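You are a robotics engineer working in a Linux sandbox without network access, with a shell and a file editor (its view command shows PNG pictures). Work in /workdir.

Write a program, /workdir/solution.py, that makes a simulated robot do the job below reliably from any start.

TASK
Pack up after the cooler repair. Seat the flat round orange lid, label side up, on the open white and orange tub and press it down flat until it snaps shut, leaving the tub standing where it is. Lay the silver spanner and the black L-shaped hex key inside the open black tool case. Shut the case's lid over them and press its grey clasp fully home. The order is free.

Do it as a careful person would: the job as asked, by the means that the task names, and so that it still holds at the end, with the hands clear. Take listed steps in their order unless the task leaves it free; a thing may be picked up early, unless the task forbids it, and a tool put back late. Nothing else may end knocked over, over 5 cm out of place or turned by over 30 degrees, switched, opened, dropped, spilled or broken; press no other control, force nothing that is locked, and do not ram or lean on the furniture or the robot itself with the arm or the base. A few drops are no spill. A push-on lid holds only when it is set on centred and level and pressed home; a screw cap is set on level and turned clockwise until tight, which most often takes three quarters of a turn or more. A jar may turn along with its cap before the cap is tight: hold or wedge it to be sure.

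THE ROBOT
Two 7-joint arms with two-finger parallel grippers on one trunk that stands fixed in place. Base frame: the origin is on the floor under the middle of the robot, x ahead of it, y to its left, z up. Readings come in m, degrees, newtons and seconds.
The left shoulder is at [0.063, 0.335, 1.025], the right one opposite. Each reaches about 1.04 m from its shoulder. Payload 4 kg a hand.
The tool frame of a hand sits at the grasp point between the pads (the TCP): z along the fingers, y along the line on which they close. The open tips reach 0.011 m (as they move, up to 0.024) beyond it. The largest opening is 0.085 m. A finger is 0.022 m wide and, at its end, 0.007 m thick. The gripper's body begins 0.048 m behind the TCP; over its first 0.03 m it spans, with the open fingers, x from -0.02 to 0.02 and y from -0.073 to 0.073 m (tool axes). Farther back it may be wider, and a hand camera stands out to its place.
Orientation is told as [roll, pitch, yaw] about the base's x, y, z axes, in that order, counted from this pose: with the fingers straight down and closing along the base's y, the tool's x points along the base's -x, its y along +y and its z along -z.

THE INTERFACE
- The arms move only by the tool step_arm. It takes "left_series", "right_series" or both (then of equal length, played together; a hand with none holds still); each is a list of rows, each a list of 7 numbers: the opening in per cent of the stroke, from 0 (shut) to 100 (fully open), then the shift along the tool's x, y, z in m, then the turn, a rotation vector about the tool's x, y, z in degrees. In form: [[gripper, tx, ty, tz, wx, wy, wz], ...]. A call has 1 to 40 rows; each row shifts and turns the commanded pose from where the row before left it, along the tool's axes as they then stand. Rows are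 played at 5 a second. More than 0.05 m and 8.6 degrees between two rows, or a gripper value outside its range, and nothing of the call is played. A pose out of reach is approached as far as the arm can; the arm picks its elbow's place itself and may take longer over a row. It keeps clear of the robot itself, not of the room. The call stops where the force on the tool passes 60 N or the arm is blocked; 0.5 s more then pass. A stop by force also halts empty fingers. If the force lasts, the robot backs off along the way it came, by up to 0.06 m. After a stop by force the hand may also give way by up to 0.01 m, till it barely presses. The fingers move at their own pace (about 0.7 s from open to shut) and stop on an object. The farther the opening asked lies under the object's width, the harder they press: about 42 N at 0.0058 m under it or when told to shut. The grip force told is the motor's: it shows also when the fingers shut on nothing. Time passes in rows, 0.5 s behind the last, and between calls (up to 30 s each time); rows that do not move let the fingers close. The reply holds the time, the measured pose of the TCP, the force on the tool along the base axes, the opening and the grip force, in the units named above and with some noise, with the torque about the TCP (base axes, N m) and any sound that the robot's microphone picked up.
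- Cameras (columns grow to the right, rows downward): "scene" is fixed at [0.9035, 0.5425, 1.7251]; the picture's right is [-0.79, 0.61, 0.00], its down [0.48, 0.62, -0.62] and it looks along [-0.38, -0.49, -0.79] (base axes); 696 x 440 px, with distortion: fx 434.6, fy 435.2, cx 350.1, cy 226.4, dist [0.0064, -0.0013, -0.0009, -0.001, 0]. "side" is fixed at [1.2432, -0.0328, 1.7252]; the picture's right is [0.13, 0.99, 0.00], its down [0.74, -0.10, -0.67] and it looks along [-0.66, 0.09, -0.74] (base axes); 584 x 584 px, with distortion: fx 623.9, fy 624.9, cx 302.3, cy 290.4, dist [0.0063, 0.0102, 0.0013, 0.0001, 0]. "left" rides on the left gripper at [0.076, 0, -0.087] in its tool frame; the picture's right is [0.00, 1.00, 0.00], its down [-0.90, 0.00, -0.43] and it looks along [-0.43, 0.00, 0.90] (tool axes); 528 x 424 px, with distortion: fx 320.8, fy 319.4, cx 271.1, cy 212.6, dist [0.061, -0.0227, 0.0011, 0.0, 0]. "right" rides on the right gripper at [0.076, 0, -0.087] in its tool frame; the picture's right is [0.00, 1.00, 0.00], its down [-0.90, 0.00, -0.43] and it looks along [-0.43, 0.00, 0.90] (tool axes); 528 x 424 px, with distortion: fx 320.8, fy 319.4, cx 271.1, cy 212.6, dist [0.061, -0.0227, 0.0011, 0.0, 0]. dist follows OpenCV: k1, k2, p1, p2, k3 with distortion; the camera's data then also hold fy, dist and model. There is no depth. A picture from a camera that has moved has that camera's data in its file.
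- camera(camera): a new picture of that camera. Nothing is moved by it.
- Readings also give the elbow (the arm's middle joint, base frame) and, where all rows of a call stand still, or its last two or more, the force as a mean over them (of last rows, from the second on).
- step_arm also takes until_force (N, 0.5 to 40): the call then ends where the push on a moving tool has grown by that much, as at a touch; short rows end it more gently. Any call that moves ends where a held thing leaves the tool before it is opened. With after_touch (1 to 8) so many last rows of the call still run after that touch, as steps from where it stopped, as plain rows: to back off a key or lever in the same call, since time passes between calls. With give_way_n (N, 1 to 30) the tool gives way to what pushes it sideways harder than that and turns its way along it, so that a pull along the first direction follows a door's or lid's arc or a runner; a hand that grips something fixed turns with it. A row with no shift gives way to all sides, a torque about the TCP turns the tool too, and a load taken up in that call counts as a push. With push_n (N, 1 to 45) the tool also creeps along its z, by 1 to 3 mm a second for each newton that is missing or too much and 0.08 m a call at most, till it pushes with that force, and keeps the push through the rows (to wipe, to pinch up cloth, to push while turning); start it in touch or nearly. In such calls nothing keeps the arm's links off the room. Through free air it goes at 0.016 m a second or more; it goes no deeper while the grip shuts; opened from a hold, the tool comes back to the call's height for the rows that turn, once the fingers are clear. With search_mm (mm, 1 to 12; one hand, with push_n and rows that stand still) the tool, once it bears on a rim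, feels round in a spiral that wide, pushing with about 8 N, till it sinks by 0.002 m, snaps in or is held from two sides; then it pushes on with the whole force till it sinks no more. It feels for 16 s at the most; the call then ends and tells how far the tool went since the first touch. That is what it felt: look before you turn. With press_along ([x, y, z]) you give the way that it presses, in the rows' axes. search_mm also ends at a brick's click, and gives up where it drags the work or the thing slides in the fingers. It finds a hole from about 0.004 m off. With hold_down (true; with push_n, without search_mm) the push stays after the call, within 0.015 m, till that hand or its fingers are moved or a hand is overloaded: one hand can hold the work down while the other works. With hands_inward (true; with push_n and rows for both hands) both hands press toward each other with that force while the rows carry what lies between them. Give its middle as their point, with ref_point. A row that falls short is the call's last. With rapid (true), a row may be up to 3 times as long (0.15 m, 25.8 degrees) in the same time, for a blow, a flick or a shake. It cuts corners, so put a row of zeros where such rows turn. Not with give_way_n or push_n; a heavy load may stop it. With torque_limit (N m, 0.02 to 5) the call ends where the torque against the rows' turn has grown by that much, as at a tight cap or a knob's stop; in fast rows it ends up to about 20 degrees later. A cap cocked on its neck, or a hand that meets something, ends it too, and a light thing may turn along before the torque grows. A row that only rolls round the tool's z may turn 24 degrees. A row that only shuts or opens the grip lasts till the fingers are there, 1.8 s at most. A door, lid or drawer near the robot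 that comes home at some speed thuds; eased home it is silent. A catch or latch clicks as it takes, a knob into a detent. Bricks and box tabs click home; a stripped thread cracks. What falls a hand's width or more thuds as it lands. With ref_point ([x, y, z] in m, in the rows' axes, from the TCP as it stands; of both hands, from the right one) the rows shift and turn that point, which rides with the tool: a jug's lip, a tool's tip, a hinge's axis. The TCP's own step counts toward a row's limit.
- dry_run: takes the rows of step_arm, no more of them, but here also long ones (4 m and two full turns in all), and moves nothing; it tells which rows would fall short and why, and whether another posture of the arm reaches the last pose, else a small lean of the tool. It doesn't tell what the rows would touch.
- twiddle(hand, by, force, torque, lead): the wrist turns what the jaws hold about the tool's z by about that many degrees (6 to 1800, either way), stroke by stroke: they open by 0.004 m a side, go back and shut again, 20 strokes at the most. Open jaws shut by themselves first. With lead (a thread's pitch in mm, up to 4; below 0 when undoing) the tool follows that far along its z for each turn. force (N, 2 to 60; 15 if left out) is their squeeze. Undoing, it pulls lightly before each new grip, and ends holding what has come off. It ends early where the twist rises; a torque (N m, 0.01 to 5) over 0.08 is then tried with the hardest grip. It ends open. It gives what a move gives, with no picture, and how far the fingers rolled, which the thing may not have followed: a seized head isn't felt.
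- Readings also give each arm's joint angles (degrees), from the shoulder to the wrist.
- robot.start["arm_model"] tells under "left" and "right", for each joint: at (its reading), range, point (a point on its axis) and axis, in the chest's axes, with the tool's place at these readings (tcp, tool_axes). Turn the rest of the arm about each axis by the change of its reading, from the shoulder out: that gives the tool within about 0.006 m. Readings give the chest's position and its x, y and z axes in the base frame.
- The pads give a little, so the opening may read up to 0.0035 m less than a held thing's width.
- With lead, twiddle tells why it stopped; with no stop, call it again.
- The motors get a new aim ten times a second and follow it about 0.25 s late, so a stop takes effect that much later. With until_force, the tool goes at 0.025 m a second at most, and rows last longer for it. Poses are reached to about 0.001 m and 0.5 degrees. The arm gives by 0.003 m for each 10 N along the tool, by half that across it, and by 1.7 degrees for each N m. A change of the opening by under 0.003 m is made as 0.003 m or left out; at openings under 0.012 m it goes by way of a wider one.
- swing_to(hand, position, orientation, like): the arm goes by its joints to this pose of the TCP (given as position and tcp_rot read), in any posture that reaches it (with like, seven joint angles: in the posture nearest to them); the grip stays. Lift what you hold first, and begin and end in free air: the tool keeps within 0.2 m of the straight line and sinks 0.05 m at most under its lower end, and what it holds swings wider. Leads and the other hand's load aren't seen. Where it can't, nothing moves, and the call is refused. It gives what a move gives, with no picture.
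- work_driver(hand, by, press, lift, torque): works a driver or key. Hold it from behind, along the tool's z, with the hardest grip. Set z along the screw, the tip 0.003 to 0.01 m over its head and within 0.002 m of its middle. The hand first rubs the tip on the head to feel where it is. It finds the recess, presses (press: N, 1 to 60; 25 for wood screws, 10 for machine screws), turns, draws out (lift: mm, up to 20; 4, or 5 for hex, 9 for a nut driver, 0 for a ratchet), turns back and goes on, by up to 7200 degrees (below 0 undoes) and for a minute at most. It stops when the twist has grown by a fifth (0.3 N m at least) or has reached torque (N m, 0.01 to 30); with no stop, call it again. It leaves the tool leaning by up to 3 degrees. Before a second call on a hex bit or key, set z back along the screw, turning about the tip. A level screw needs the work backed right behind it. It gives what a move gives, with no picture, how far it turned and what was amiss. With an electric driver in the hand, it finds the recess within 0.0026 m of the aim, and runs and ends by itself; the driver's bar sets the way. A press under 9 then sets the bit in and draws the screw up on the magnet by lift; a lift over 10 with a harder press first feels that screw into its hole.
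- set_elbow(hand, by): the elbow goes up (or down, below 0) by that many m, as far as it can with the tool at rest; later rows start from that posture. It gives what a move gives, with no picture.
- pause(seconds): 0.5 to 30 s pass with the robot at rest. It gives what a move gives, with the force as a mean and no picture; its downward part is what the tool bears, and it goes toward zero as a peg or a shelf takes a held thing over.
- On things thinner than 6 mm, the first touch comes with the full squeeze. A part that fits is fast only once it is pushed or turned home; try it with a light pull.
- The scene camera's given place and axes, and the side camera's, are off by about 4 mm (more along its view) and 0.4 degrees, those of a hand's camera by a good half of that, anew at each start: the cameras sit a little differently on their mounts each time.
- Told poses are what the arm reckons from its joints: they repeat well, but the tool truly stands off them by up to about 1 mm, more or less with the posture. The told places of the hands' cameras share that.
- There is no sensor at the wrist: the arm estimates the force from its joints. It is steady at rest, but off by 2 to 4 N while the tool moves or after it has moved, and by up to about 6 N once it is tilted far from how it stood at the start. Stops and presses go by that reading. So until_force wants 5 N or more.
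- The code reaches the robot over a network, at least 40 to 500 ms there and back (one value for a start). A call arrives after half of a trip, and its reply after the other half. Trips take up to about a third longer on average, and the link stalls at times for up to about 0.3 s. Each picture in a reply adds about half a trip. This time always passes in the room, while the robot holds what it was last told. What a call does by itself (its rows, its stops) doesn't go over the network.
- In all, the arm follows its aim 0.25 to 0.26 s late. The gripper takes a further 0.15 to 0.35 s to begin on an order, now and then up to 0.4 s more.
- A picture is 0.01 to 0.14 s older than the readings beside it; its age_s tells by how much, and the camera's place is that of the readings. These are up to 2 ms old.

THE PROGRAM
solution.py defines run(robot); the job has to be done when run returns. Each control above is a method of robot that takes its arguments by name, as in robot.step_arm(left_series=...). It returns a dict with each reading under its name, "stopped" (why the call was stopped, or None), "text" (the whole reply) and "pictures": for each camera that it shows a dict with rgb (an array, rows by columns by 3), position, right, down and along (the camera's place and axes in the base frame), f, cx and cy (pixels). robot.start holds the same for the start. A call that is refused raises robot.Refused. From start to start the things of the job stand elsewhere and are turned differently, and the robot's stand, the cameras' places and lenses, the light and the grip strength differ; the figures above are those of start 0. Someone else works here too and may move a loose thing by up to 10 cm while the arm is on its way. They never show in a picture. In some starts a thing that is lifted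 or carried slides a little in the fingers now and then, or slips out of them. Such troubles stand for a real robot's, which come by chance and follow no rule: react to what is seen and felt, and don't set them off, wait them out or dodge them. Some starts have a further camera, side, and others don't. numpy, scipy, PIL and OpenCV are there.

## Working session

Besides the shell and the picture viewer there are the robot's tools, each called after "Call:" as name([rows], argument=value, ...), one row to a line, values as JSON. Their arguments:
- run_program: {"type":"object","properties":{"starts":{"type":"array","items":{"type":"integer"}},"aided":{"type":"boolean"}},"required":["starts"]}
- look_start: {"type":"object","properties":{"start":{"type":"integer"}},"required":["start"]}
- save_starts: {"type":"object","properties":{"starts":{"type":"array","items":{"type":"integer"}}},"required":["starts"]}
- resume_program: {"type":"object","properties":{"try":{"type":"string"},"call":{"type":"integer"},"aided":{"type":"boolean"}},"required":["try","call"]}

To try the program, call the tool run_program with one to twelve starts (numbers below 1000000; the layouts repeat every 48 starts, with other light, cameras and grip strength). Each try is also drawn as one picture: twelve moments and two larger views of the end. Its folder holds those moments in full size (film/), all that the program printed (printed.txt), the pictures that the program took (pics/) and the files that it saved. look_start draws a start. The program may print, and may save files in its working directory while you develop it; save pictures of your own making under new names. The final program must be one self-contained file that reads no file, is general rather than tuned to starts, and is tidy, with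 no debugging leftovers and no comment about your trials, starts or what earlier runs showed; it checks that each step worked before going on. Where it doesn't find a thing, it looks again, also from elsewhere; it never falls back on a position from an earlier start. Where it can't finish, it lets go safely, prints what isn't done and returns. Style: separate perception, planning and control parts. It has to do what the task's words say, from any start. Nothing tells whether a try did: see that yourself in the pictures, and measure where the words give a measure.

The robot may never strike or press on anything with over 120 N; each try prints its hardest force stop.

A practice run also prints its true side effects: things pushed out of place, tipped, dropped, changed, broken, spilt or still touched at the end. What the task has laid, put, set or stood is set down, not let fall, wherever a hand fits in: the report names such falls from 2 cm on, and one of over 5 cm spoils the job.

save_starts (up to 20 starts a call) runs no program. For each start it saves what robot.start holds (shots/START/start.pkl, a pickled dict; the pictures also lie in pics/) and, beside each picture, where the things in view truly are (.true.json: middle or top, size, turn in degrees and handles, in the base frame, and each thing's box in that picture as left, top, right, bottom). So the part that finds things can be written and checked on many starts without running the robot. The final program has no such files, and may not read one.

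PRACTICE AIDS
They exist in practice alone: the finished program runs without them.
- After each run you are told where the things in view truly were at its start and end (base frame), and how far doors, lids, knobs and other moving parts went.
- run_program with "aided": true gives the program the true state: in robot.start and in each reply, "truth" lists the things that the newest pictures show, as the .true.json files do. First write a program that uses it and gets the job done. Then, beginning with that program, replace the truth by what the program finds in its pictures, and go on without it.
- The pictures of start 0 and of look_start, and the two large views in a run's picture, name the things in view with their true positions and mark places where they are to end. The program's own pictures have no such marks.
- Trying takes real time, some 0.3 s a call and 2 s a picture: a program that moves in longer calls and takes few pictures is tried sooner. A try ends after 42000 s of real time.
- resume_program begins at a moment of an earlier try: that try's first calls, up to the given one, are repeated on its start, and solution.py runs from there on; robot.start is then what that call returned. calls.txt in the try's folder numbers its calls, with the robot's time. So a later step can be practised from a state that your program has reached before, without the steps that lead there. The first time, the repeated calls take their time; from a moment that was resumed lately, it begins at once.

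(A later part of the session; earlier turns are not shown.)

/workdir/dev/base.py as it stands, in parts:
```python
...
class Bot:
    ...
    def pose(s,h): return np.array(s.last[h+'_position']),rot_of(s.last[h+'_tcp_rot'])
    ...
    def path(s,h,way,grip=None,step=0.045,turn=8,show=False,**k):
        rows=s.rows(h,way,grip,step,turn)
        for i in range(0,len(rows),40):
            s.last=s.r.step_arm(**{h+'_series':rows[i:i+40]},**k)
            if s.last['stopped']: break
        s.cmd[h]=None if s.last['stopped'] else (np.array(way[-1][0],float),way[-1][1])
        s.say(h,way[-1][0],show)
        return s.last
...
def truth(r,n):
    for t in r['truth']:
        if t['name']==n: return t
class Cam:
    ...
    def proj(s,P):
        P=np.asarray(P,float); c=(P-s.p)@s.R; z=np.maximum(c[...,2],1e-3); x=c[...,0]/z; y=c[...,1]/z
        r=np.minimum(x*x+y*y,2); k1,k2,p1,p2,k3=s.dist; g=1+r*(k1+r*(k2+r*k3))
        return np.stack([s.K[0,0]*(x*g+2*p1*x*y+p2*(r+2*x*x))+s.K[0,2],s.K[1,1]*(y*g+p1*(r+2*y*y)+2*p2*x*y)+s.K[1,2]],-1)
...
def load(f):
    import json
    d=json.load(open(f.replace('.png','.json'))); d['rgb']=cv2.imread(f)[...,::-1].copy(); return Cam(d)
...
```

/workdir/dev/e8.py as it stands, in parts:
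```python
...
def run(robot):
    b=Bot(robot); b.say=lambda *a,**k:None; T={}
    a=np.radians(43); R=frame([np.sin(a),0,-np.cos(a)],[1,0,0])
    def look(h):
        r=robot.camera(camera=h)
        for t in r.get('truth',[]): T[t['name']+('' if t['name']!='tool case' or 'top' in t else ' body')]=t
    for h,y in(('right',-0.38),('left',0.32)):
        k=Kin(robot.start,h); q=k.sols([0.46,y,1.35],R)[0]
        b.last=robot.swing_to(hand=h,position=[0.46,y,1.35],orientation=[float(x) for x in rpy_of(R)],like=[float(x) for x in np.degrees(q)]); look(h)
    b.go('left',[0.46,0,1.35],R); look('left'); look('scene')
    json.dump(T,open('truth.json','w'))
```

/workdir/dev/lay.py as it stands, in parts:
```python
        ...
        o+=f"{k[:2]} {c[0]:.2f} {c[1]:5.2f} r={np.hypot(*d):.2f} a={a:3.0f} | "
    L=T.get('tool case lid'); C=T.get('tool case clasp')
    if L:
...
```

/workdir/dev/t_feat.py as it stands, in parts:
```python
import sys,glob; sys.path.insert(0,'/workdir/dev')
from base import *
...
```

View /workdir/tmp/m1.png

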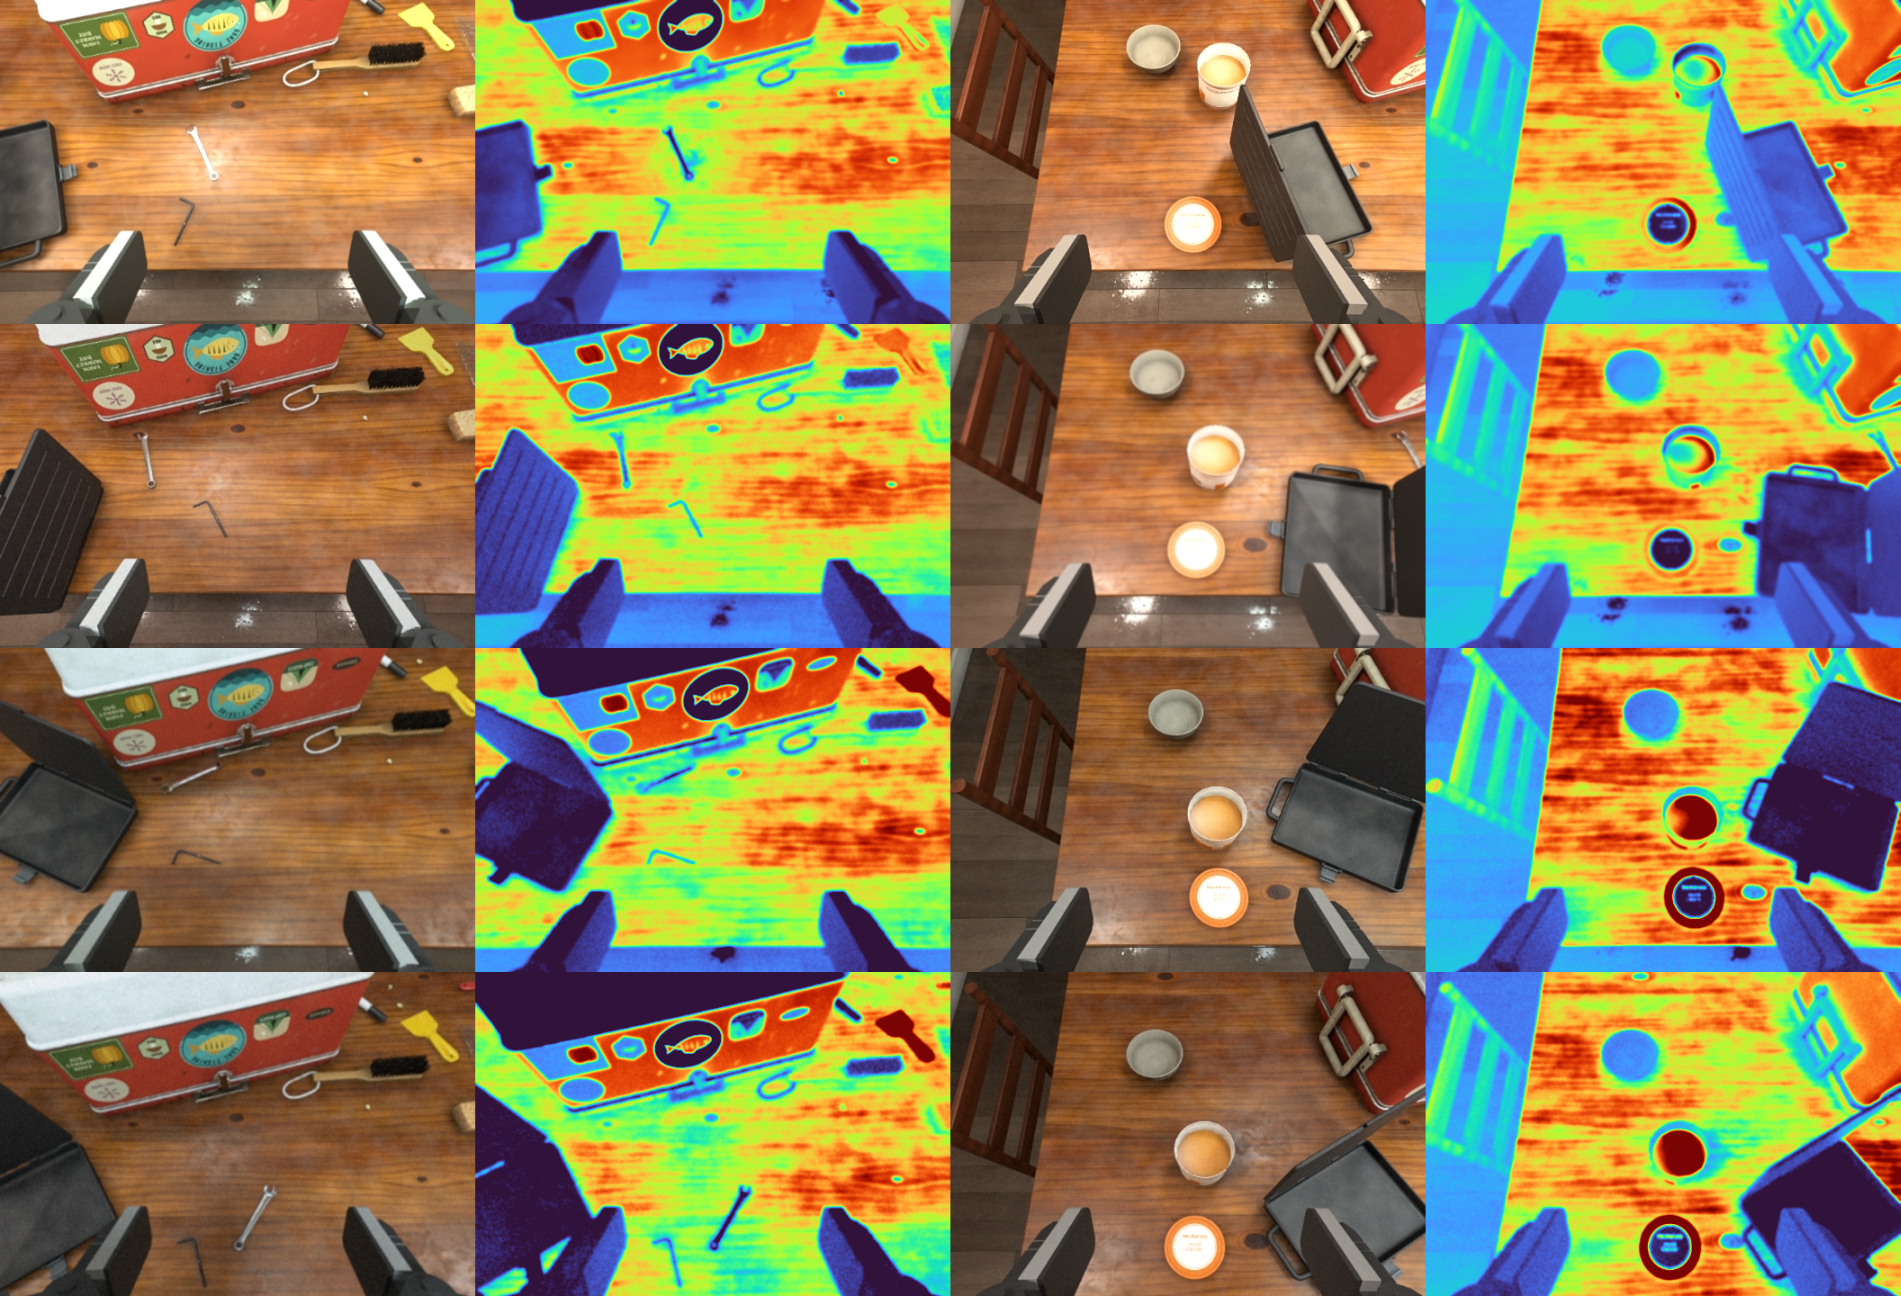

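```bash
mkdir -p /workdir/src && cd /workdir/src && cat > p0_head.py <<'E'
"""Pack up after the cooler repair.

The spanner and the hex key are laid in the tool case, the case is eased shut and
its clasp pressed home, and the orange lid is seated on the tub and snapped on.

Parts: geometry, the things' shapes, perception, planning, control, the job.
Lengths are in metres in the base frame, angles in degrees unless they are joints'.
"""
import itertools
from collections import namedtuple

import cv2
import numpy as np
from scipy.spatial.transform import Rotation

# ================================================================ geometry

UP = np.array([0.0, 0.0, 1.0])
FINGERS_DOWN = np.diag([-1.0, 1.0, -1.0])
HANDS = ("left", "right")

Pose = namedtuple("Pose", "p R")    # place, and axes as columns


def unit(v):
    return np.asarray(v, float) / np.linalg.norm(v)


def cos(angle):
    return np.cos(np.radians(angle))


def sin(angle):
    return np.sin(np.radians(angle))


def heading(yaw):
    """The level direction at this yaw."""
    return np.stack([cos(yaw), sin(yaw), np.zeros_like(yaw, float)], -1)


def yaw_of(v):
    return np.degrees(np.arctan2(v[1], v[0]))


def turn(axis, angle):
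    return Rotation.from_rotvec(np.radians(angle) * unit(axis)).as_matrix()


def yawed(yaw):
    c, s = cos(yaw), sin(yaw)
    return np.array([[c, -s, 0.0], [s, c, 0.0], [0.0, 0.0, 1.0]])


def turn_between(R, Q):
    """The rotation vector, in R's own axes, that takes R to Q."""
    return Rotation.from_matrix(R.T @ Q).as_rotvec(degrees=True)


def tool_axes(z, x):
    """Axes with the fingers along z and the camera's side as near to x as can be."""
    z = unit(z)
    x = unit(x - z * (x @ z))
    return np.column_stack([x, np.cross(z, x), z])


def leaning(lean, yaw):
    """The fingers' direction, tipped from straight down toward this yaw."""
    return sin(lean) * heading(yaw) - cos(lean) * UP


def shifted(pose, by):
    return Pose(pose.p + by, pose.R)


def level_gap(a, b):
    return float(np.hypot(a[0] - b[0], a[1] - b[1]))


def between(a, b, step, step_turn):
    """Poses along the straight way from a to b, without a itself."""
    spin = turn_between(a.R, b.R)
    n = int(max(np.linalg.norm(b.p - a.p) / step, np.linalg.norm(spin) / step_turn)) + 1
    parts = np.arange(1, n + 1) / n
    turns = Rotation.from_rotvec(np.outer(parts, spin), degrees=True).as_matrix()
    return [Pose(a.p + t * (b.p - a.p), a.R @ Q) for t, Q in zip(parts, turns)]


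def traced(poses, step=0.03, step_turn=12):
    """The way through these poses in small steps."""
    return poses[:1] + [x for a, b in zip(poses, poses[1:]) for x in between(a, b, step, step_turn)]


class Block:
    """A box, whose upright edges may be rounded out by a radius: with no width, a cylinder."""

    def __init__(self, centre, half, axes=np.eye(3), radius=0.0, margin=0.005):
        self.centre, self.half, self.axes = np.asarray(centre, float), np.asarray(half, float), axes
        self.radius, self.margin = radius, margin

    @classmethod
    def spanning(cls, origin, axes, low, high, **more):
        low, high = np.array(low), np.array(high)
        return cls(origin + axes @ (low + high) / 2, (high - low) / 2, axes, **more)

    def distance(self, points):
        out = np.abs((points - self.centre) @ self.axes) - self.half
        side = np.hypot(np.maximum(out[..., 0], 0), np.maximum(out[..., 1], 0)) - self.radius
        return np.hypot(np.maximum(side, 0), np.maximum(out[..., 2], 0))

    def corners(self, grow=0.0):
        signs = np.array(list(itertools.product((-1, 1), repeat=3)))
        points = signs * (self.half + grow)
        if self.radius:
            points = (points[:, None] + self.radius * heading(np.arange(0, 360, 30))).reshape(-1, 3)
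        return self.centre + points @ self.axes.T


E
cat > p1_things.py <<'E'
# ================================================================ the things' shapes

BENCH = 0.880               # height of the bench top
LID_RADIUS = 0.059
LID_HEIGHT = 0.0095
LABEL_RADIUS = 0.0415
TUB_RADIUS = 0.055
TUB_HEIGHT = 0.089


def on_bench(x, y, height=0.0):
    return np.array([x, y, BENCH + height])


def upright_cylinder(foot, radius, height, margin=0.005):
    return Block(foot + UP * height / 2, (0, 0, height / 2), radius=radius, margin=margin)


class Placed:
    """Something that stands on the bench, with its own level axes."""

    def __init__(self, x, y, yaw):
        self.origin, self.yaw, self.axes = on_bench(x, y), yaw, yawed(yaw)

    def at(self, *local):
        return self.origin + np.array(local, float).squeeze() @ self.axes.T

    def box(self, low, high, **more):
        return Block.spanning(self.origin, self.axes, low, high, **more)


class Bench(Placed):
    """The bench, from its front left corner; its x leads inward from the front edge."""

    def depth(self, points):
        return (points - self.origin) @ self.axes[:, 0]

    def holds(self, points):
        local = (points - self.origin) @ self.axes
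        return (local[..., 0] > 0) & (local[..., 1] < 0)

    def blocks(self):
        return {"bench": self.box((0, -2.2, -0.05), (1.2, 0, 0), margin=0.002),
                "chair": self.box((0.15, 0.02, -0.5), (1.2, 0.6, 0.12), margin=0.01)}


class Cooler(Placed):
    HALF = np.array([0.17, 0.275])
    RED_HEIGHT, HEIGHT = 0.215, 0.315

    def red_part(self):
        return self.box((*-self.HALF, 0), (*self.HALF, self.RED_HEIGHT))

    def blocks(self):
        wide, long = self.HALF
        return {"cooler": self.box((-wide, -long, 0), (wide, long, self.HEIGHT), margin=0.015),
                "cooler handles": self.box((-0.09, -long - 0.04, 0), (0.09, long + 0.04, 0.1)),
                "cooler latch": self.box((-wide - 0.03, -0.07, 0), (wide + 0.03, 0.07, 0.09))}


class Case(Placed):
    """The tool case, from the middle of its floor; its x leads from the hinge to the clasp."""
    HALF = np.array([0.098, 0.129])
    INNER = np.array([0.09, 0.12])
    FLOOR, WALL, TOP = 0.004, 0.026, 0.035
    HINGE = np.array([-0.101, 0.0, 0.028])
    CLASP = np.array([0.1035, 0.0, 0.012])
    FLAP_LENGTH, FLAP_WIDTH = 0.030, 0.028
    LID_LENGTH = 0.2

    def __init__(self, x, y, yaw, opening):
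        super().__init__(x, y, yaw)
        self.opening = opening

    def lid_axes(self, opening):
        c, s = cos(opening), sin(opening)
        return self.axes @ np.array([[c, 0, -s], [0, 1, 0], [s, 0, c]])

    def tray(self):
        return self.box((*-self.HALF, 0), (*self.HALF, self.WALL), margin=0.002)

    def lid(self, opening=None):
        axes = self.lid_axes(self.opening if opening is None else opening)
        return Block.spanning(self.at(self.HINGE), axes, (0.002, -self.HALF[1], -0.002),
                              (self.LID_LENGTH, self.HALF[1], 0.007), margin=0.004)

    def fittings(self):
        """Room for the carrying handle, at either end, and for the clasp."""
        reach = self.HALF[1] + 0.04
        return {"case handle": self.box((-0.06, -reach, 0), (0.06, reach, 0.02), margin=0.002),
                "clasp": self.box((0.1, -0.018, 0), (0.136, 0.018, 0.02), margin=0.002)}

    def blocks(self):
        return {"case": self.tray(), "case lid": self.lid(), **self.fittings()}


class Tool(Placed):
    """A flat tool, from the place where it is gripped; its x runs along the shaft."""

    def __init__(self, kind, x, y, yaw, mirrored=False):
        super().__init__(x, y, yaw)
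        self.kind, self.mirrored = kind, mirrored

    def outline(self):
        """Points along the tool's middle line."""
        return self.at(self.kind.spine * (1, -1 if self.mirrored else 1, 0))


class ToolKind:
    """A tool's shape: straight bars (from, to, width), and free ends (place, direction)."""

    def __init__(self, name, bars, ends, grip_width, thickness):
        self.name, self.grip_width, self.thickness = name, grip_width, thickness
        self.bars, self.ends = bars, ends
        self.spine = np.vstack([np.linspace((*a, 0), (*b, 0), 8) for a, b, _ in bars])


SPANNER = ToolKind("spanner", [((-0.072, 0), (0.072, 0), 0.012)],
                   [((-0.074, 0), 180), ((0.074, 0), 0)], grip_width=0.011, thickness=0.007)
HEX_KEY = ToolKind("hex key", [((-0.054, 0), (0.036, 0), 0.005), ((0.038, 0.006), (0.038, 0.031), 0.005)],
                   [((-0.055, 0), 180), ((0.038, 0.033), 90)], grip_width=0.005, thickness=0.005)


E
cd /workdir && cat > dev/t_crop.py <<'E'
import sys,glob,json; sys.path.insert(0,'/workdir/dev')
from base import *
# mean top view of each thing in its own frame
def patch(c,cen,yaw,z,hx,hy,res):
    X,Y=np.meshgrid(np.arange(-hx,hx+1e-9,res),np.arange(hy,-hy-1e-9,-res)); a=np.radians(yaw)
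    P=np.stack([cen[0]+X*np.cos(a)-Y*np.sin(a),cen[1]+X*np.sin(a)+Y*np.cos(a),X*0+z],-1)
    uv=c.proj(P).astype(np.float32); im=cv2.remap(c.rgb[...,::-1].copy(),uv[...,0],uv[...,1],cv2.INTER_CUBIC)
    im[::int(0.01/res),::int(0.01/res)]=(0,255,0); return im
rows=[]
for name in('spanner','hex key'):
  for ns in((0,1,2,3),(4,5,6,7)):
    r=[]
    for n in ns:
        T=json.load(open(f'runs/015_start{n}/truth.json')); c=load(sorted(glob.glob(f'runs/015_start{n}/pics/*right.png'))[-1]); t=T[name]
        r.append(patch(c,t['centre'],t['yaw'],0.884,0.09,0.03,0.0004))
        if name=='hex key': a=np.radians(t['yaw']); d=np.array(t['handles'][0])-t['centre']; print(np.round([d[0]*np.cos(a)+d[1]*np.sin(a),-d[0]*np.sin(a)+d[1]*np.cos(a)],3),end=' ')
    rows.append(np.hstack(r))
cv2.imwrite('tmp/m1.png',np.vstack(rows))
E
python3 dev/t_crop.py
```

```text
[-0.009 -0.015] [-0.01  -0.015] [-0.009 -0.015] [-0.009 -0.015] [-0.01  -0.015] [-0.009 -0.016] [-0.009 -0.015] [-0.01  -0.015] 
```

View /workdir/tmp/m1.png

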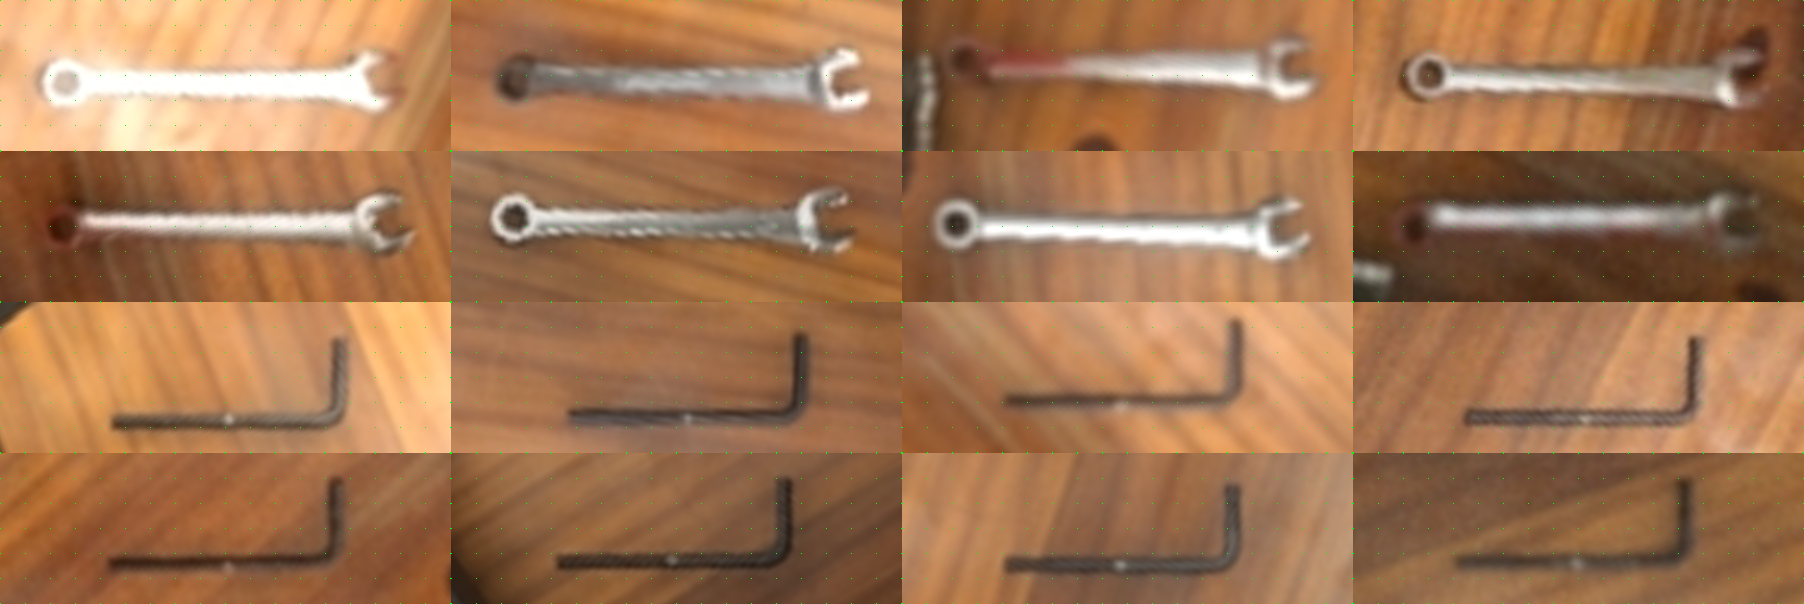

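```bash
cd /workdir/src && sed -i 's/^import numpy as np$/import numpy as np\nfrom scipy import ndimage/' p0_head.py && cat > p2_perception.py <<'E'
# ================================================================ perception

class View:
    """One picture with its camera, and the colour measures that the finders work on.

    The measures are relative to the bench's wood in the same picture, which takes out
    the exposure. Pixels that the robot itself covers are NaN.
    """
    THIN = 3    # masks and silhouettes are worked out on every third pixel

    def __init__(self, picture, robot_balls):
        self.eye = np.array(picture["position"], float)
        axes = np.column_stack([picture["right"], picture["down"], picture["along"]])
        self.axes = Rotation.from_matrix(axes).as_matrix()
        self.K = np.array([[picture["f"], 0, picture["cx"]],
                           [0, picture.get("fy", picture["f"]), picture["cy"]], [0, 0, 1.0]])
        self.dist = np.array(picture.get("dist", [0] * 5), float)
        rgb = cv2.GaussianBlur(np.asarray(picture["rgb"], np.float32), (0, 0), 0.7)
        self.shape = rgb.shape[:2]
        rows, columns = np.mgrid[:self.shape[0]:self.THIN, :self.shape[1]:self.THIN]
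        self.rays = self.rays_through(np.stack([columns, rows], -1))
        rgb[self.full_size(self.covered_by(robot_balls))] = np.nan
        r, g, b = np.moveaxis(rgb, -1, 0)
        wood = (r - b > 0.3 * r + 8) & (r < 2.1 * g)
        wood_warm, wood_red = 80.0, 150.0
        if wood.mean() > 0.02:
            wood_warm, wood_red = np.percentile((r - b)[wood], 60), np.percentile(r[wood], 60)
        self.warm = (r - b) / wood_warm     # near 0 on black, grey and white, glare or not
        self.bright = r / wood_red
        self.pale = b / wood_red
        self.crimson = (r - 2 * g) / wood_red

    def rays_through(self, pixels):
        flat = cv2.undistortPoints(pixels.reshape(-1, 1, 2).astype(float), self.K, self.dist)[:, 0]
        rays = np.column_stack([flat, np.ones(len(flat))]) @ self.axes.T
        return (rays / np.linalg.norm(rays, axis=1, keepdims=True)).reshape(*pixels.shape[:-1], 3)

    def covered_by(self, balls):
        to = balls[:, :3] - self.eye
        far = np.linalg.norm(to, axis=1)
        radius = balls[:, 3] + 0.004
        seen = (to @ self.axes[:, 2] > radius) & (far > 1.5 * radius)
        to, far, radius = to[seen], far[seen], radius[seen]
        return (self.rays @ to.T > np.sqrt(far ** 2 - radius ** 2)).any(-1)

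    def thinned(self, image):
        return image[::self.THIN, ::self.THIN]

    def full_size(self, mask):
        return np.kron(mask, np.ones((self.THIN, self.THIN), bool))[:self.shape[0], :self.shape[1]]

    def pixels(self, points):
        local = (points - self.eye) @ self.axes
        depth = np.maximum(local[..., 2], 0.01)
        x, y = local[..., 0] / depth, local[..., 1] / depth
        r2 = np.minimum(x * x + y * y, 2.0)
        k1, k2, p1, p2, k3 = self.dist
        gain = 1 + r2 * (k1 + r2 * (k2 + r2 * k3))
        u = x * gain + 2 * p1 * x * y + p2 * (r2 + 2 * x * x)
        v = y * gain + p1 * (r2 + 2 * y * y) + 2 * p2 * x * y
        return np.stack([self.K[0, 0] * u + self.K[0, 2], self.K[1, 1] * v + self.K[1, 2]], -1)

    def sample(self, image, points):
        """The image's values where these points show."""
        uv = self.pixels(points)
        return ndimage.map_coordinates(image, [uv[..., 1], uv[..., 0]], order=1, cval=np.nan)

    def pixel_size(self, point):
        return np.linalg.norm(point - self.eye) / self.K[0, 0]

    def ground(self, height=0.0):
        """Where the thinned pixels' rays meet the level at this height over the bench."""
        far = (BENCH + height - self.eye[2]) / np.minimum(self.rays[..., 2], -0.05)
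        return self.eye + far[..., None] * self.rays

    def silhouette(self, blocks, grow=0.0):
        """The thinned pixels that these blocks cover."""
        mask = np.zeros(self.rays.shape[:2], np.uint8)
        for block in blocks:
            uv = np.clip(self.pixels(block.corners(grow)) / self.THIN, -2000, 2000)
            cv2.fillConvexPoly(mask, cv2.convexHull(np.round(uv * 8).astype(np.int32)), 1, shift=3)
        return mask.view(bool)

    def without(self, image, blocks, grow=0.004):
        """The image with these blocks blanked out."""
        return np.where(self.full_size(self.silhouette(blocks, grow)), np.nan, image)


def climb(score, start, steps, halvings=3):
    """The parameters near start at which score is highest, and that score."""
    best, steps = np.array(start, float), np.array(steps, float)
    value = score(best)
    for _ in range(halvings + 1):
        for _ in range(12):
            before = value
            for move in np.vstack([np.diag(steps), -np.diag(steps)]):
                tried = score(best + move)
                if tried > value:
                    best, value = best + move, tried
            if value <= before:
                break
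        steps /= 2
    return best, value


def agreement(contrast, full):
    """From -1 to 1, how well a contrast bears a shape out; 0 where nothing is seen."""
    return np.tanh(np.nan_to_num(contrast) / full)


def work_area(height, step, around=None, reach=0.16):
    """A level grid of points over the part of the bench that the arms reach, or round a place."""
    low, high = ((0.2, -0.9), (1.06, 0.72)) if around is None else (around[:2] - reach, around[:2] + reach)
    x, y = np.meshgrid(np.arange(low[0], high[0], step), np.arange(low[1], high[1], step), indexing="ij")
    return np.stack([x, y, np.full_like(x, BENCH + height)], -1)


def peaks(scores, count, apart):
    """Indices of the highest local maxima of a map."""
    tops = np.argwhere(scores == ndimage.maximum_filter(scores, apart))
    return [tuple(i) for i in tops[np.argsort(-scores[tuple(tops.T)])[:count]]]


# ---------------------------------------------------------------- bench and cooler

def find_border(views, origin, inward, span, offsets, tilts):
    """The straight border of the wood: its offset from origin along inward, its tilt, its quality."""
    along = np.arange(*span, 0.01)[:, None]

    def score(offset, tilt):
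        normal = yawed(tilt) @ inward
        line = origin + offset * inward + along * np.cross(UP, normal)
        total = 0.0
        for view in views:
            gap = 2 * view.pixel_size(origin + offset * inward) * normal
            wood, floor, far = view.sample(view.warm, np.stack([line + gap, line - gap, line - 8 * gap]))
            total += np.sum(agreement(wood - np.fmax(floor, far), 0.3))
        return total / len(along)

    start = max(itertools.product(offsets, tilts), key=lambda x: score(*x))
    (offset, tilt), quality = climb(lambda x: score(*x), start, (0.002, 0.5))
    return offset, tilt, quality


def find_bench(views):
    x, yaw, quality = find_border(views, on_bench(0, 0), heading(0), (-0.6, 0.6),
                                  np.arange(0.15, 0.7, 0.004), range(-6, 7, 2))
    if quality < 0.25:
        return None
    front = Placed(x, 0, yaw)
    end, _, quality = find_border(views, front.origin, -front.axes[:, 1], (0.02, 0.5),
                                  np.arange(-0.9, -0.3, 0.004), [0])
    return Bench(*front.at(0, -end if quality > 0.25 else 0.9, 0)[:2], yaw)


def find_bench_edge(view, bench, near):
    """The bench, with its front edge measured anew beside a place."""
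    inward = bench.axes[:, 0]
    foot = on_bench(*(near - bench.depth(near) * inward)[:2])
    offset, _, quality = find_border([view], foot, inward, (-0.15, 0.15), np.arange(-0.016, 0.017, 0.001), [0])
    return Bench(*bench.at(offset, 0, 0)[:2], bench.yaw) if quality > 0.2 else bench


def fit_silhouette(views, evidence, shape, starts, steps):
    """The parameters for which shape's blocks cover the most evidence in all views."""
    def score(x):
        blocks = shape(x)
        return sum(weights[view.silhouette(blocks)].sum() for view, weights in zip(views, evidence))

    likely = sorted(starts, key=score, reverse=True)[:6]
    return max((climb(score, x, steps) for x in likely), key=lambda fit: fit[1])


def find_cooler(views, bench):
    evidence, red_points = [], []
    for view in views:
        coloured = np.clip(2 * view.thinned(view.warm) - 0.6, 0, 1)
        weights = np.nan_to_num(coloured * np.clip(view.thinned(view.crimson) / 0.12, -1, 1))
        weights *= bench.holds(view.ground())
        evidence.append(weights)
        red_points.append(view.ground(0.05)[weights > 0.6])
    red_points = np.vstack(red_points)
    if len(red_points) < 100:
        return None
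    x, y, _ = np.median(red_points, axis=0)
    starts = itertools.product(x + np.arange(-0.06, 0.25, 0.06), y + np.arange(-0.24, 0.25, 0.06),
                               range(-90, 90, 15))
    pose, _ = fit_silhouette(views, evidence, lambda p: [Cooler(*p).red_part()], starts, (0.03, 0.03, 6))
    return Cooler(*pose)


# ---------------------------------------------------------------- tool case

def case_evidence(view, bench):
    """For each thinned pixel: 1 if it is black as the case is, -1 if it is wood."""
    black = np.clip((0.42 - view.thinned(view.warm)) / 0.15, -1, 1)
    too_pale = np.clip((view.thinned(view.pale) - 0.75) / 0.1, 0, 1)
    black = np.where(black > 0, black * (1 - too_pale) * bench.holds(view.ground()), black)
    return np.nan_to_num(black)


def case_outline(view, case):
    """Points on the case's outline as this view sees it, and the outward direction at each."""
    points, outward = [], []
    shut = case.opening < 10
    for axis, sign in itertools.product((0, 1), (1, -1)):
        normal, along = sign * case.axes[:, axis], case.axes[:, 1 - axis]
        middle = case.origin + Case.HALF[axis] * normal
        if (view.eye - middle) @ normal < 0:
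            middle = middle + UP * ((Case.TOP if shut else Case.WALL) - 0.001)
        elif not shut or True:
            middle = middle + UP * 0.004
        spots = np.linspace(-1, 1, 16) * (Case.HALF[1 - axis] - 0.016)
        points += [middle + s * along for s in spots]
        outward += [normal] * len(spots)
    return np.array(points), np.array(outward)


def outline_agreement(view, points, outward, gap):
    """How well the picture shows something cold and dark inside these points, and wood outside."""
    inside, outside = view.sample(view.warm + view.bright, np.stack([points - gap * outward, points + gap * outward]))
    return agreement(outside - inside, 0.8)


def find_case(views, bench, others=(), last=None):
    """The case and how far its lid stands open; near its last place, if that is given."""
    evidence = []
    for view in views:
        weights = case_evidence(view, bench)
        evidence.append(np.where(view.silhouette(others), np.minimum(weights, 0), weights))
    if last is None:
        dark = np.vstack([view.ground(0.03)[ndimage.binary_erosion(weights > 0.5, iterations=4)]
                          for view, weights in zip(views, evidence)])
        if len(dark) < 50:
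            return None
        centre, yaws = np.median(dark, axis=0), range(0, 360, 20)
    else:
        centre, yaws = last.origin, last.yaw + np.array([-25, 0, 25])
    shifts = np.arange(-0.1, 0.11, 0.05)
    fits = []
    for opening in (95, 0):
        def shape(p):
            case = Case(*p[:3], p[3] if opening else 0)
            return [case.tray(), case.lid()]

        starts = itertools.product(centre[0] + shifts, centre[1] + shifts, yaws, [opening])
        pose, value = fit_silhouette(views, evidence, shape, starts, (0.02, 0.02, 8, 6 if opening else 0))
        fits.append((value * (1 if opening else 1.03), pose))
    value, (x, y, yaw, opening) = max(fits, key=lambda fit: fit[0])
    case = Case(x, y, yaw, opening)
    covered = sum(np.abs(weights[view.silhouette([case.tray(), case.lid()])]).sum()
                  for view, weights in zip(views, evidence))
    if covered < 300 or value < 0.8 * covered:
        return None
    for pixels in (4, 1.5):
        def score(p):
            tried = Case(*p, opening)
            return sum(outline_agreement(view, *case_outline(view, tried), pixels * view.pixel_size(case.origin)).sum()
                       for view in views)

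        (x, y, yaw), _ = climb(score, (x, y, yaw), (0.002, 0.002, 0.8))
    return Case(x, y, yaw, opening)


# ---------------------------------------------------------------- round things

RING = heading(np.arange(0, 360, 10))


def label_agreement(view, centres):
    """How well the picture shows the lid's white label, with orange round it, at these centres."""
    gap = 1.5 * view.pixel_size(centres.reshape(-1, 3).mean(0))
    rings = centres[..., None, :] + RING * np.array([LABEL_RADIUS - gap, LABEL_RADIUS + gap]).reshape(
        2, *[1] * (centres.ndim + 1))
    inside, outside = view.sample(view.pale - 0.5 * view.warm, rings)
    return agreement(inside - outside, 0.5).mean(-1)


def rim_agreement(view, centres):
    """How well the picture shows the tub's white rim, against the wood or against the paste."""
    gap = 1.3 * view.pixel_size(centres.reshape(-1, 3).mean(0))
    radii = np.array([TUB_RADIUS - gap, TUB_RADIUS + gap, TUB_RADIUS - 0.002 + gap, TUB_RADIUS - 0.002 - gap])
    rim, wood, wall, paste = view.sample(view.pale, centres[..., None, :] + RING * radii.reshape(
        4, *[1] * (centres.ndim + 1)))
    facing = RING @ unit(view.eye - centres.reshape(-1, 3).mean(0)) > 0.25
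    return agreement(np.where(facing, wall - paste, rim - wood), 0.25).mean(-1)


def find_circle(view, agree, height, accept, around=None):
    """The best place at this height for a round thing that accept bears out, and its quality."""
    grid = work_area(height, 0.004, around)
    rough = np.nan_to_num(view.sample(view.pale, grid), nan=0.4)
    edges = np.hypot(*np.gradient(rough))
    found = []
    for radius in (LABEL_RADIUS, TUB_RADIUS):
        ring = np.zeros((35, 35), np.float32)
        cv2.circle(ring, (17, 17), int(round(radius / 0.004)), 1)
        votes = cv2.filter2D(np.minimum(edges, 0.1).astype(np.float32), -1, ring)
        for index in peaks(votes, 6, 7):
            place, quality = climb(lambda p: agree(view, on_bench(*p, height)), grid[index][:2], (0.003, 0.003), 4)
            if accept(on_bench(*place, height)):
                found.append((quality, tuple(place)))
    quality, place = max(found, default=(0.0, (0, 0)))
    return on_bench(*place, height), quality


def disc_mean(view, image, centre, radii):
    values = view.sample(image, centre + RING * np.reshape(radii, (-1, 1, 1)))
    return np.nanmean(values) if np.isfinite(values).mean() > 0.4 else np.nan


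def best_sighting(sightings, least):
    thing, quality = max(sightings, key=lambda sighting: sighting[1])
    return thing if quality > least else None


def find_lid(views, height=LID_HEIGHT, around=None):
    """The middle of the orange lid's top, which is taken to be this high over the bench."""
    def sighting(view):
        def accept(centre):
            return (disc_mean(view, view.pale, centre, [0.02, 0.03]) > 0.7
                    and disc_mean(view, view.warm, centre, [0.02, 0.03]) < 0.6
                    and disc_mean(view, view.warm, centre, [0.047, 0.052]) > 0.55)

        return find_circle(view, label_agreement, height, accept, around)

    return best_sighting(map(sighting, views), 0.45)


def find_tub(views, around=None):
    """The middle of the open tub's rim."""
    def sighting(view):
        def accept(centre):
            return (disc_mean(view, view.warm, centre, [0.015, 0.025, 0.035]) > 0.5
                    and disc_mean(view, view.bright, centre, [0.015, 0.03, 0.045]) > 0.95)

        return find_circle(view, rim_agreement, TUB_HEIGHT, accept, around)

    return best_sighting(map(sighting, views), 0.45)


def find_clutter(views, bench, known):
    """Other grey things that stand on the bench, as low cylinders."""
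    step, height = 0.005, 0.03
    grid = work_area(height, step)
    warmth = np.array([view.sample(view.without(view.warm, known, 0.015), grid) for view in views])
    grey = (np.nan_to_num(warmth).max(0) < 0.42) & np.isfinite(warmth).any(0) & bench.holds(grid - (0.03, -0.03, 0))
    labels, count = ndimage.label(ndimage.binary_opening(grey, np.ones((9, 9))))
    blocks = []
    for index in range(1, count + 1):
        (x, y), radius = cv2.minEnclosingCircle(grid[labels == index][:, :2].astype(np.float32))
        blocks.append(upright_cylinder(on_bench(x, y), radius + step, 0.05))
    return blocks


# ---------------------------------------------------------------- tools

def tool_probes(kind):
    """Triples of points (on the tool, and off it on two sides) in its own axes, with their weights."""
    triples, weights = [], []
    for a, b, width in kind.bars:
        a, b = np.array([*a, 0]), np.array([*b, 0])
        across = (width / 2 + 0.0045) * np.cross(UP, unit(b - a))
        if kind is SPANNER:
            a, b = 0.72 * a, 0.72 * b
        spots = np.linspace(a, b, int(np.linalg.norm(b - a) / 0.007) + 2)
        triples += [(p, p + across, p - across) for p in spots]
        weights += [np.sqrt(np.linalg.norm(b - a)) / len(spots)] * len(spots)
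    for place, yaw in kind.ends:
        end, out = np.array([*place, 0]), heading(yaw)
        depths = (0.019, 0.023) if kind is SPANNER else (0.003, 0.008)
        for inside, outside in zip(depths, (0.004, 0.012)):
            triples.append((end - inside * out, end + outside * out, end + outside * out))
            weights.append(0.035)
    return np.array(triples), np.array(weights) / sum(weights)


def tool_contrast(view, kind):
    """An image in which this kind of tool is darker than the wood."""
    warm = np.log(np.maximum(view.warm, 0) + 0.3)
    if kind is SPANNER:
        return warm - 0.7 * np.log(view.pale + 0.1)
    return warm + np.log(view.bright + 0.1)


def find_tool(views, kind, others=(), around=None, level=0.0, contrast=tool_contrast):
    """The tool, lying at this level over the bench, away from the other things."""
    step, height = 0.002, level + kind.thickness / 2
    triples, weights = tool_probes(kind)
    grid = work_area(height, step, around)
    sides = (1,) if kind is SPANNER else (1, -1)

    def quality(values, full):
        return agreement(np.minimum(values[..., 1], values[..., 2]) - values[..., 0], full) @ weights

    def sighting(view):
        image = view.without(contrast(view, kind), others)
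        top = view.sample(image, grid)
        filled = np.nan_to_num(top, nan=np.nanmedian(image))
        groove = ndimage.grey_closing(filled, size=11) - filled
        groove[np.isnan(top) | (filled > ndimage.minimum_filter(filled, 3) + 0.1)] = 0
        spots = np.argwhere(groove > max(0.15, np.partition(groove.ravel(), -1500)[-1500]))
        if not len(spots):
            return None, 0.0
        rough = []
        for side, yaw in itertools.product(sides, range(0, 360 if len(sides) > 1 else 180, 4)):
            offsets = np.round((triples * (1, side, 0)) @ yawed(yaw).T / step).astype(int)
            rows = np.clip(spots[:, 0, None, None] + offsets[..., 0], 0, top.shape[0] - 1)
            columns = np.clip(spots[:, 1, None, None] + offsets[..., 1], 0, top.shape[1] - 1)
            scores = quality(top[rows, columns], 0.25)
            rough.append((scores.max(), side, yaw, tuple(spots[scores.argmax()])))
        fits = []
        for _, side, yaw, spot in sorted(rough, reverse=True)[:4]:
            def seen(p):
                return view.sample(image, on_bench(p[0], p[1], height) + (triples * (1, side, 0)) @ yawed(p[2]).T)

            pose, _ = climb(lambda p: quality(seen(p), 1.0), (*grid[spot][:2], yaw), (0.002, 0.002, 2))
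            fits.append((Tool(kind, *pose, mirrored=side < 0), quality(seen(pose), 0.25)))
        return max(fits, key=lambda fit: fit[1])

    sightings = [sighting(view) for view in views]
    DEBUG[:] = [round(float(s[1]), 2) for s in sightings]
    return best_sighting(sightings, 0.65)


DEBUG = []
E
cat > p3_planning.py <<'E'
# ================================================================ planning

STROKE = 0.085      # the gripper's largest opening


def tip_reach(opening):
    """How far the finger tips stand beyond the TCP; they swing forward as they shut."""
    return np.sqrt(0.0575 ** 2 - (0.037 - (STROKE - opening) / 2) ** 2) - 0.033


FINGER_BALLS = 10   # so many of a hand's balls, the first ones, are its fingers


def hand_balls(opening):
    """Balls (x, y, z, radius in the tool's axes) that fill the hand up to the wrist."""
    tip, half = tip_reach(opening), opening / 2
    finger = [(x, half + 0.004, tip - back, 0.007) for x in (-0.005, 0.005) for back in (0.007, 0.019)]
    finger += [(0, half + 0.008, tip - 0.033, 0.013)]
    linkage = [(0, half + 0.015, tip - 0.05, 0.018), (0, 0.039 + 0.38 * half, -0.052, 0.02),
               (0, 0.046 + 0.15 * half, -0.075, 0.019), (0.056, 0.027, -0.15, 0.024)]
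    middle = [(0, 0, -0.07, 0.028), (-0.04, 0, -0.1, 0.024), (0.081, 0, -0.097, 0.026),
              (0.056, 0, -0.15, 0.024), (0, 0, -0.31, 0.06)]
    middle += [(0, 0, z, 0.043) for z in (-0.11, -0.145, -0.18, -0.215, -0.255)]
    mirror = np.array([1, -1, 1, 1])
    return np.vstack([finger, finger * mirror, linkage, linkage * mirror, middle])


def carried(balls, poses):
    """The balls in the base frame, for each of these poses of the tool."""
    places, axes = np.array([pose.p for pose in poses]), np.array([pose.R for pose in poses])
    centres = places[:, None] + np.einsum("nij,bj->nbi", axes, balls[:, :3])
    return np.concatenate([centres, np.broadcast_to(balls[:, 3:], (*centres.shape[:2], 1))], -1)


class Arm:
    """One arm's kinematics, from the model that the robot gives. Joint angles are in radians."""
    WRIST = 0.31    # from the wrist's middle to the TCP

    def __init__(self, start, hand):
        model, chest = start["arm_model"][hand], np.array(start["chest axes"]).T
        origin = np.array(start["chest position"])
        self.zero = np.radians(model["at"])
        self.low, self.high = np.radians(model["range"]).T
        self.points = np.array(model["point"]) @ chest.T + origin
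        self.axes = np.array([unit(axis) for axis in model["axis"]]) @ chest.T
        self.tool = Pose(chest @ model["tcp"] + origin,
                         Rotation.from_matrix(chest @ np.array(model["tool_axes"]).T).as_matrix())
        self.cross = np.array([np.cross(np.eye(3), axis) for axis in self.axes])
        self.shoulder = self.points[1]

    def forward(self, q):
        """The tool's pose, and a point on each joint's axis and that axis."""
        d = (q - self.zero)[:, None, None]
        turns = np.eye(3) + np.sin(d) * self.cross + (1 - np.cos(d)) * self.cross @ self.cross
        R, t = np.eye(3), np.zeros(3)
        points, axes = np.empty((7, 3)), np.empty((7, 3))
        for i in range(7):
            points[i], axes[i] = R @ self.points[i] + t, R @ self.axes[i]
            R = R @ turns[i]
            t = points[i] - R @ self.points[i]
        return Pose(R @ self.tool.p + t, R @ self.tool.R), points, axes

    def balls(self, q, opening):
        """Balls that fill the hand and the arm in this posture."""
        pose, points, _ = self.forward(q)
        links = np.vstack([np.linspace(points[5], points[3], 7)[1:], np.linspace(points[3], points[1], 8)[1:]])
        return np.vstack([carried(hand_balls(opening), [pose])[0], np.column_stack([links, np.full(len(links), 0.055)])])
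E
cd /workdir && cat > dev/lib.py <<'E'
import glob,json,pickle,time,sys,os,warnings
def source(parts='p0 p1 p2 p3'):
    return ''.join(open(glob.glob(f'/workdir/src/{p}_*.py')[0]).read() for p in parts.split())
exec(source())
def picture(f):
    d=json.load(open(f.replace('.png','.json'))); d['rgb']=cv2.imread(f)[...,::-1].copy(); return d
def hand_view(f,opening=0.085):
    d=picture(f); A=np.column_stack([d['right'],d['down'],d['along']]); C=np.array([[0,1,0],[-0.903,0,-0.43],[-0.43,0,0.903]]).T
    R=A@C.T; p=np.array(d['position'])-R@[0.076,0,-0.087]
    v=View(d,carried(hand_balls(opening),[Pose(p,R)])[0]); v.rgb=d['rgb']; return v
def draw(v,blocks=(),pts=(),s=1):
    im=cv2.resize(v.rgb[...,::-1].copy(),None,fx=s,fy=s); m=np.isnan(v.warm); m=cv2.resize(m.astype(np.uint8),None,fx=s,fy=s)>0; im[m]=im[m]//2+(60,0,0)
    for b in blocks:
        uv=(v.pixels(b.corners())+0.5)*s-0.5; cv2.polylines(im,[cv2.convexHull(np.round(np.clip(uv,-3000,3000)*8).astype(np.int32))],True,(0,255,0),1,cv2.LINE_AA,3)
    for P in pts:
        for u in (v.pixels(np.atleast_2d(P))+0.5)*s-0.5: cv2.circle(im,tuple(np.round(np.clip(u,-3000,3000)*8).astype(int).tolist()),8,(255,255,0),-1,cv2.LINE_AA,3)
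    return im
def true_case(T):
    L=T['tool case lid']; f=np.cross([0,0,1],L['axis']); yaw=yaw_of(f)
    if 'tool case clasp' in T: yaw=yaw_of(np.array(T['tool case clasp']['pivot'])-L['pivot'])
    c=np.array(L['pivot'])+0.101*heading(yaw); return Case(c[0],c[1],yaw,L['now'])
def wrap(a,m=360): return (a+m/2)%m-m/2
E
cat > dev/t_survey.py <<'E'
exec(open('/workdir/dev/lib.py').read())
ims=[]
for n in eval(sys.argv[1]):
    d=f'runs/015_start{n}'; T=json.load(open(d+'/truth.json')); V=[hand_view(f) for f in sorted(glob.glob(d+'/pics/*t.png')) if '000_' not in f]
    t=[time.time()]; tk=lambda:t.append(time.time())
    bench=find_bench(V); tk(); cool=find_cooler(V,bench); tk(); lid=find_lid(V); tub=find_tub(V); tk()
    oth=list(cool.blocks().values()); case=find_case(V,bench,oth); tk(); tc=true_case(T)
    mm=lambda a,b:'none' if a is None else str(np.round((np.array(a)[:2]-np.array(b)[:2])*1000).astype(int))
    o=f'{n} bench {bench.origin[:2].round(3)} {bench.yaw:.1f} cool {(cool.origin-bench.origin)[:2].round(3)} {cool.yaw:.0f} lid {mm(lid,T["lid"]["centre"]) if "lid" in T else lid[:2].round(3)} tub {mm(tub,T["hand cleaner tub"]["centre"])} '
    o+=f'case {mm(case.origin,tc.origin)} {wrap(case.yaw-tc.yaw):.1f} {case.opening-tc.opening:.0f} ' if case else 'NO CASE '
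    oth+=list((case or tc).blocks().values()); pts=[]
    for k in(SPANNER,HEX_KEY):
        tl=find_tool(V,k,oth); tt=T[k.name]; c=np.array(tt['centre'])+(yawed(tt['yaw'])@[0.007,-0.0155,0] if k is HEX_KEY else 0)
        o+=f'{k.name[:2]} '+(f'{mm(tl.origin,c)} {wrap(tl.yaw-tt["yaw"],180):.0f}' if tl else 'NONE')+f' {DEBUG} '
        if tl: pts.append(tl.outline())
    tk()
    if lid is not None: oth.append(upright_cylinder(on_bench(*lid[:2]),LID_RADIUS,LID_HEIGHT))
    if tub is not None: oth.append(upright_cylinder(on_bench(*tub[:2]),TUB_RADIUS,TUB_HEIGHT))
    cl=find_clutter(V,bench,oth); print(o,len(cl),np.diff(t).round(1) if n==0 else '')
    ims.append(np.hstack([draw(v,oth+cl+list(bench.blocks().values())[:1],pts) for v in V]))
cv2.imwrite('tmp/m1.png',np.vstack(ims[:4]))
E
python3 dev/t_survey.py 'range(12)'
```

```text
0 bench [0.481 0.652] 0.0 cool [ 0.613 -0.934] 17 lid [0 3] tub [3 3] case [0 1] -0.1 -2 sp [-1  5] 0 [1.0, 0.81, 1.0] he [ 0 -2] 0 [0.94, 0.51, 0.64]  1 [0.3 0.2 0.4 0.6 0.8]
1 bench [0.475 0.601] 0.2 cool [ 0.615 -0.924] 16 lid [0.568 0.274] tub [-3  3] case [-3  6] 1.2 -2 sp [2 1] -1 [1.0, 0.56, 0.76] he [0 5] 0 [0.93, 0.46, 0.66]  2 
2 bench [0.482 0.596] -0.2 cool [ 0.613 -0.932] 16 lid [ 2 -2] tub [ 2 -1] case [-4 -3] 0.5 -92 sp [1 1] -0 [0.84, 0.52, 0.85] he [ 1 -3] 0 [0.93, 0.45, 0.96]  2 
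3 bench [0.477 0.651] 0.2 cool [ 0.617 -0.934] 16 lid [-2  1] tub [0 1] case [-3  2] 0.0 -1 sp [ 3 -2] -0 [1.0, 0.8, 0.73] he [-4  2] 0 [0.93, 0.48, 0.94]  2 
4 bench [0.435 0.651] -0.2 cool [ 0.626 -0.936] 12 lid [2 2] tub [3 2] case [3 4] -0.7 -1 sp [-1 -1] -0 [1.0, 0.86, 1.0] he [-1  1] 1 [0.94, 0.58, 0.93]  2 
5 bench [0.427 0.646] 0.3 cool [ 0.616 -0.932] 16 lid [0.518 0.32 ] tub [-3  0] case [-2  1] -0.1 -3 sp [2 3] -0 [1.0, 0.84, 0.8] he [3 0] 1 [0.94, 0.44, 0.62]  2 
6 bench [0.434 0.549] 0.0 cool [ 0.608 -0.932] 16 lid [3 3] tub [3 2] case [2 2] 0.3 -0 sp [3 2] -2 [1.0, 0.5, 1.0] he [4 5] 1 [0.94, 0.43, 0.95]  2 
7 bench [0.43 0.6 ] 0.0 cool [ 0.612 -0.932] 16 lid [-1  2] tub [-1  2] case [-3  3] -0.1 -2 sp [-5  0] 0 [0.92, 0.64, 0.85] he [-3  4] 1 [0.93, 0.53, 0.95]  2 
8 bench [0.436 0.603] -0.4 cool [ 0.608 -0.934] 16 lid [3 2] tub [5 4] case [3 2] -0.1 1 sp [-3 -2] 0 [1.0, 0.47, 0.68] he [-2  0] 0 [0.95, 0.47, 0.92]  2 
9 bench [0.383 0.648] -0.1 cool [ 0.637 -0.939] 16 lid [0.471 0.319] tub [3 1] case [ 2 -2] 0.0 -1 sp [-3 -1] -1 [1.0, 0.86, 0.97] he [-1 -3] 0 [0.93, 0.48, 0.57]  2 
10 bench [0.432 0.549] -0.2 cool [ 0.626 -0.925] 12 lid [-1  1] tub [0 0] case [-3  1] 0.1 1 sp [-2  2] -0 [1.0, 0.67, 0.66] he [0 1] -0 [0.94, 0.44, 0.95]  2 
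11 bench [0.384 0.646] -0.1 cool [ 0.637 -0.935] 16 lid [2 0] tub [0 0] case [2 3] -0.3 -2 sp [-1  0] -3 [1.0, 0.85, 0.85] he [1 4] 0 [0.94, 0.47, 0.62]  1 
```

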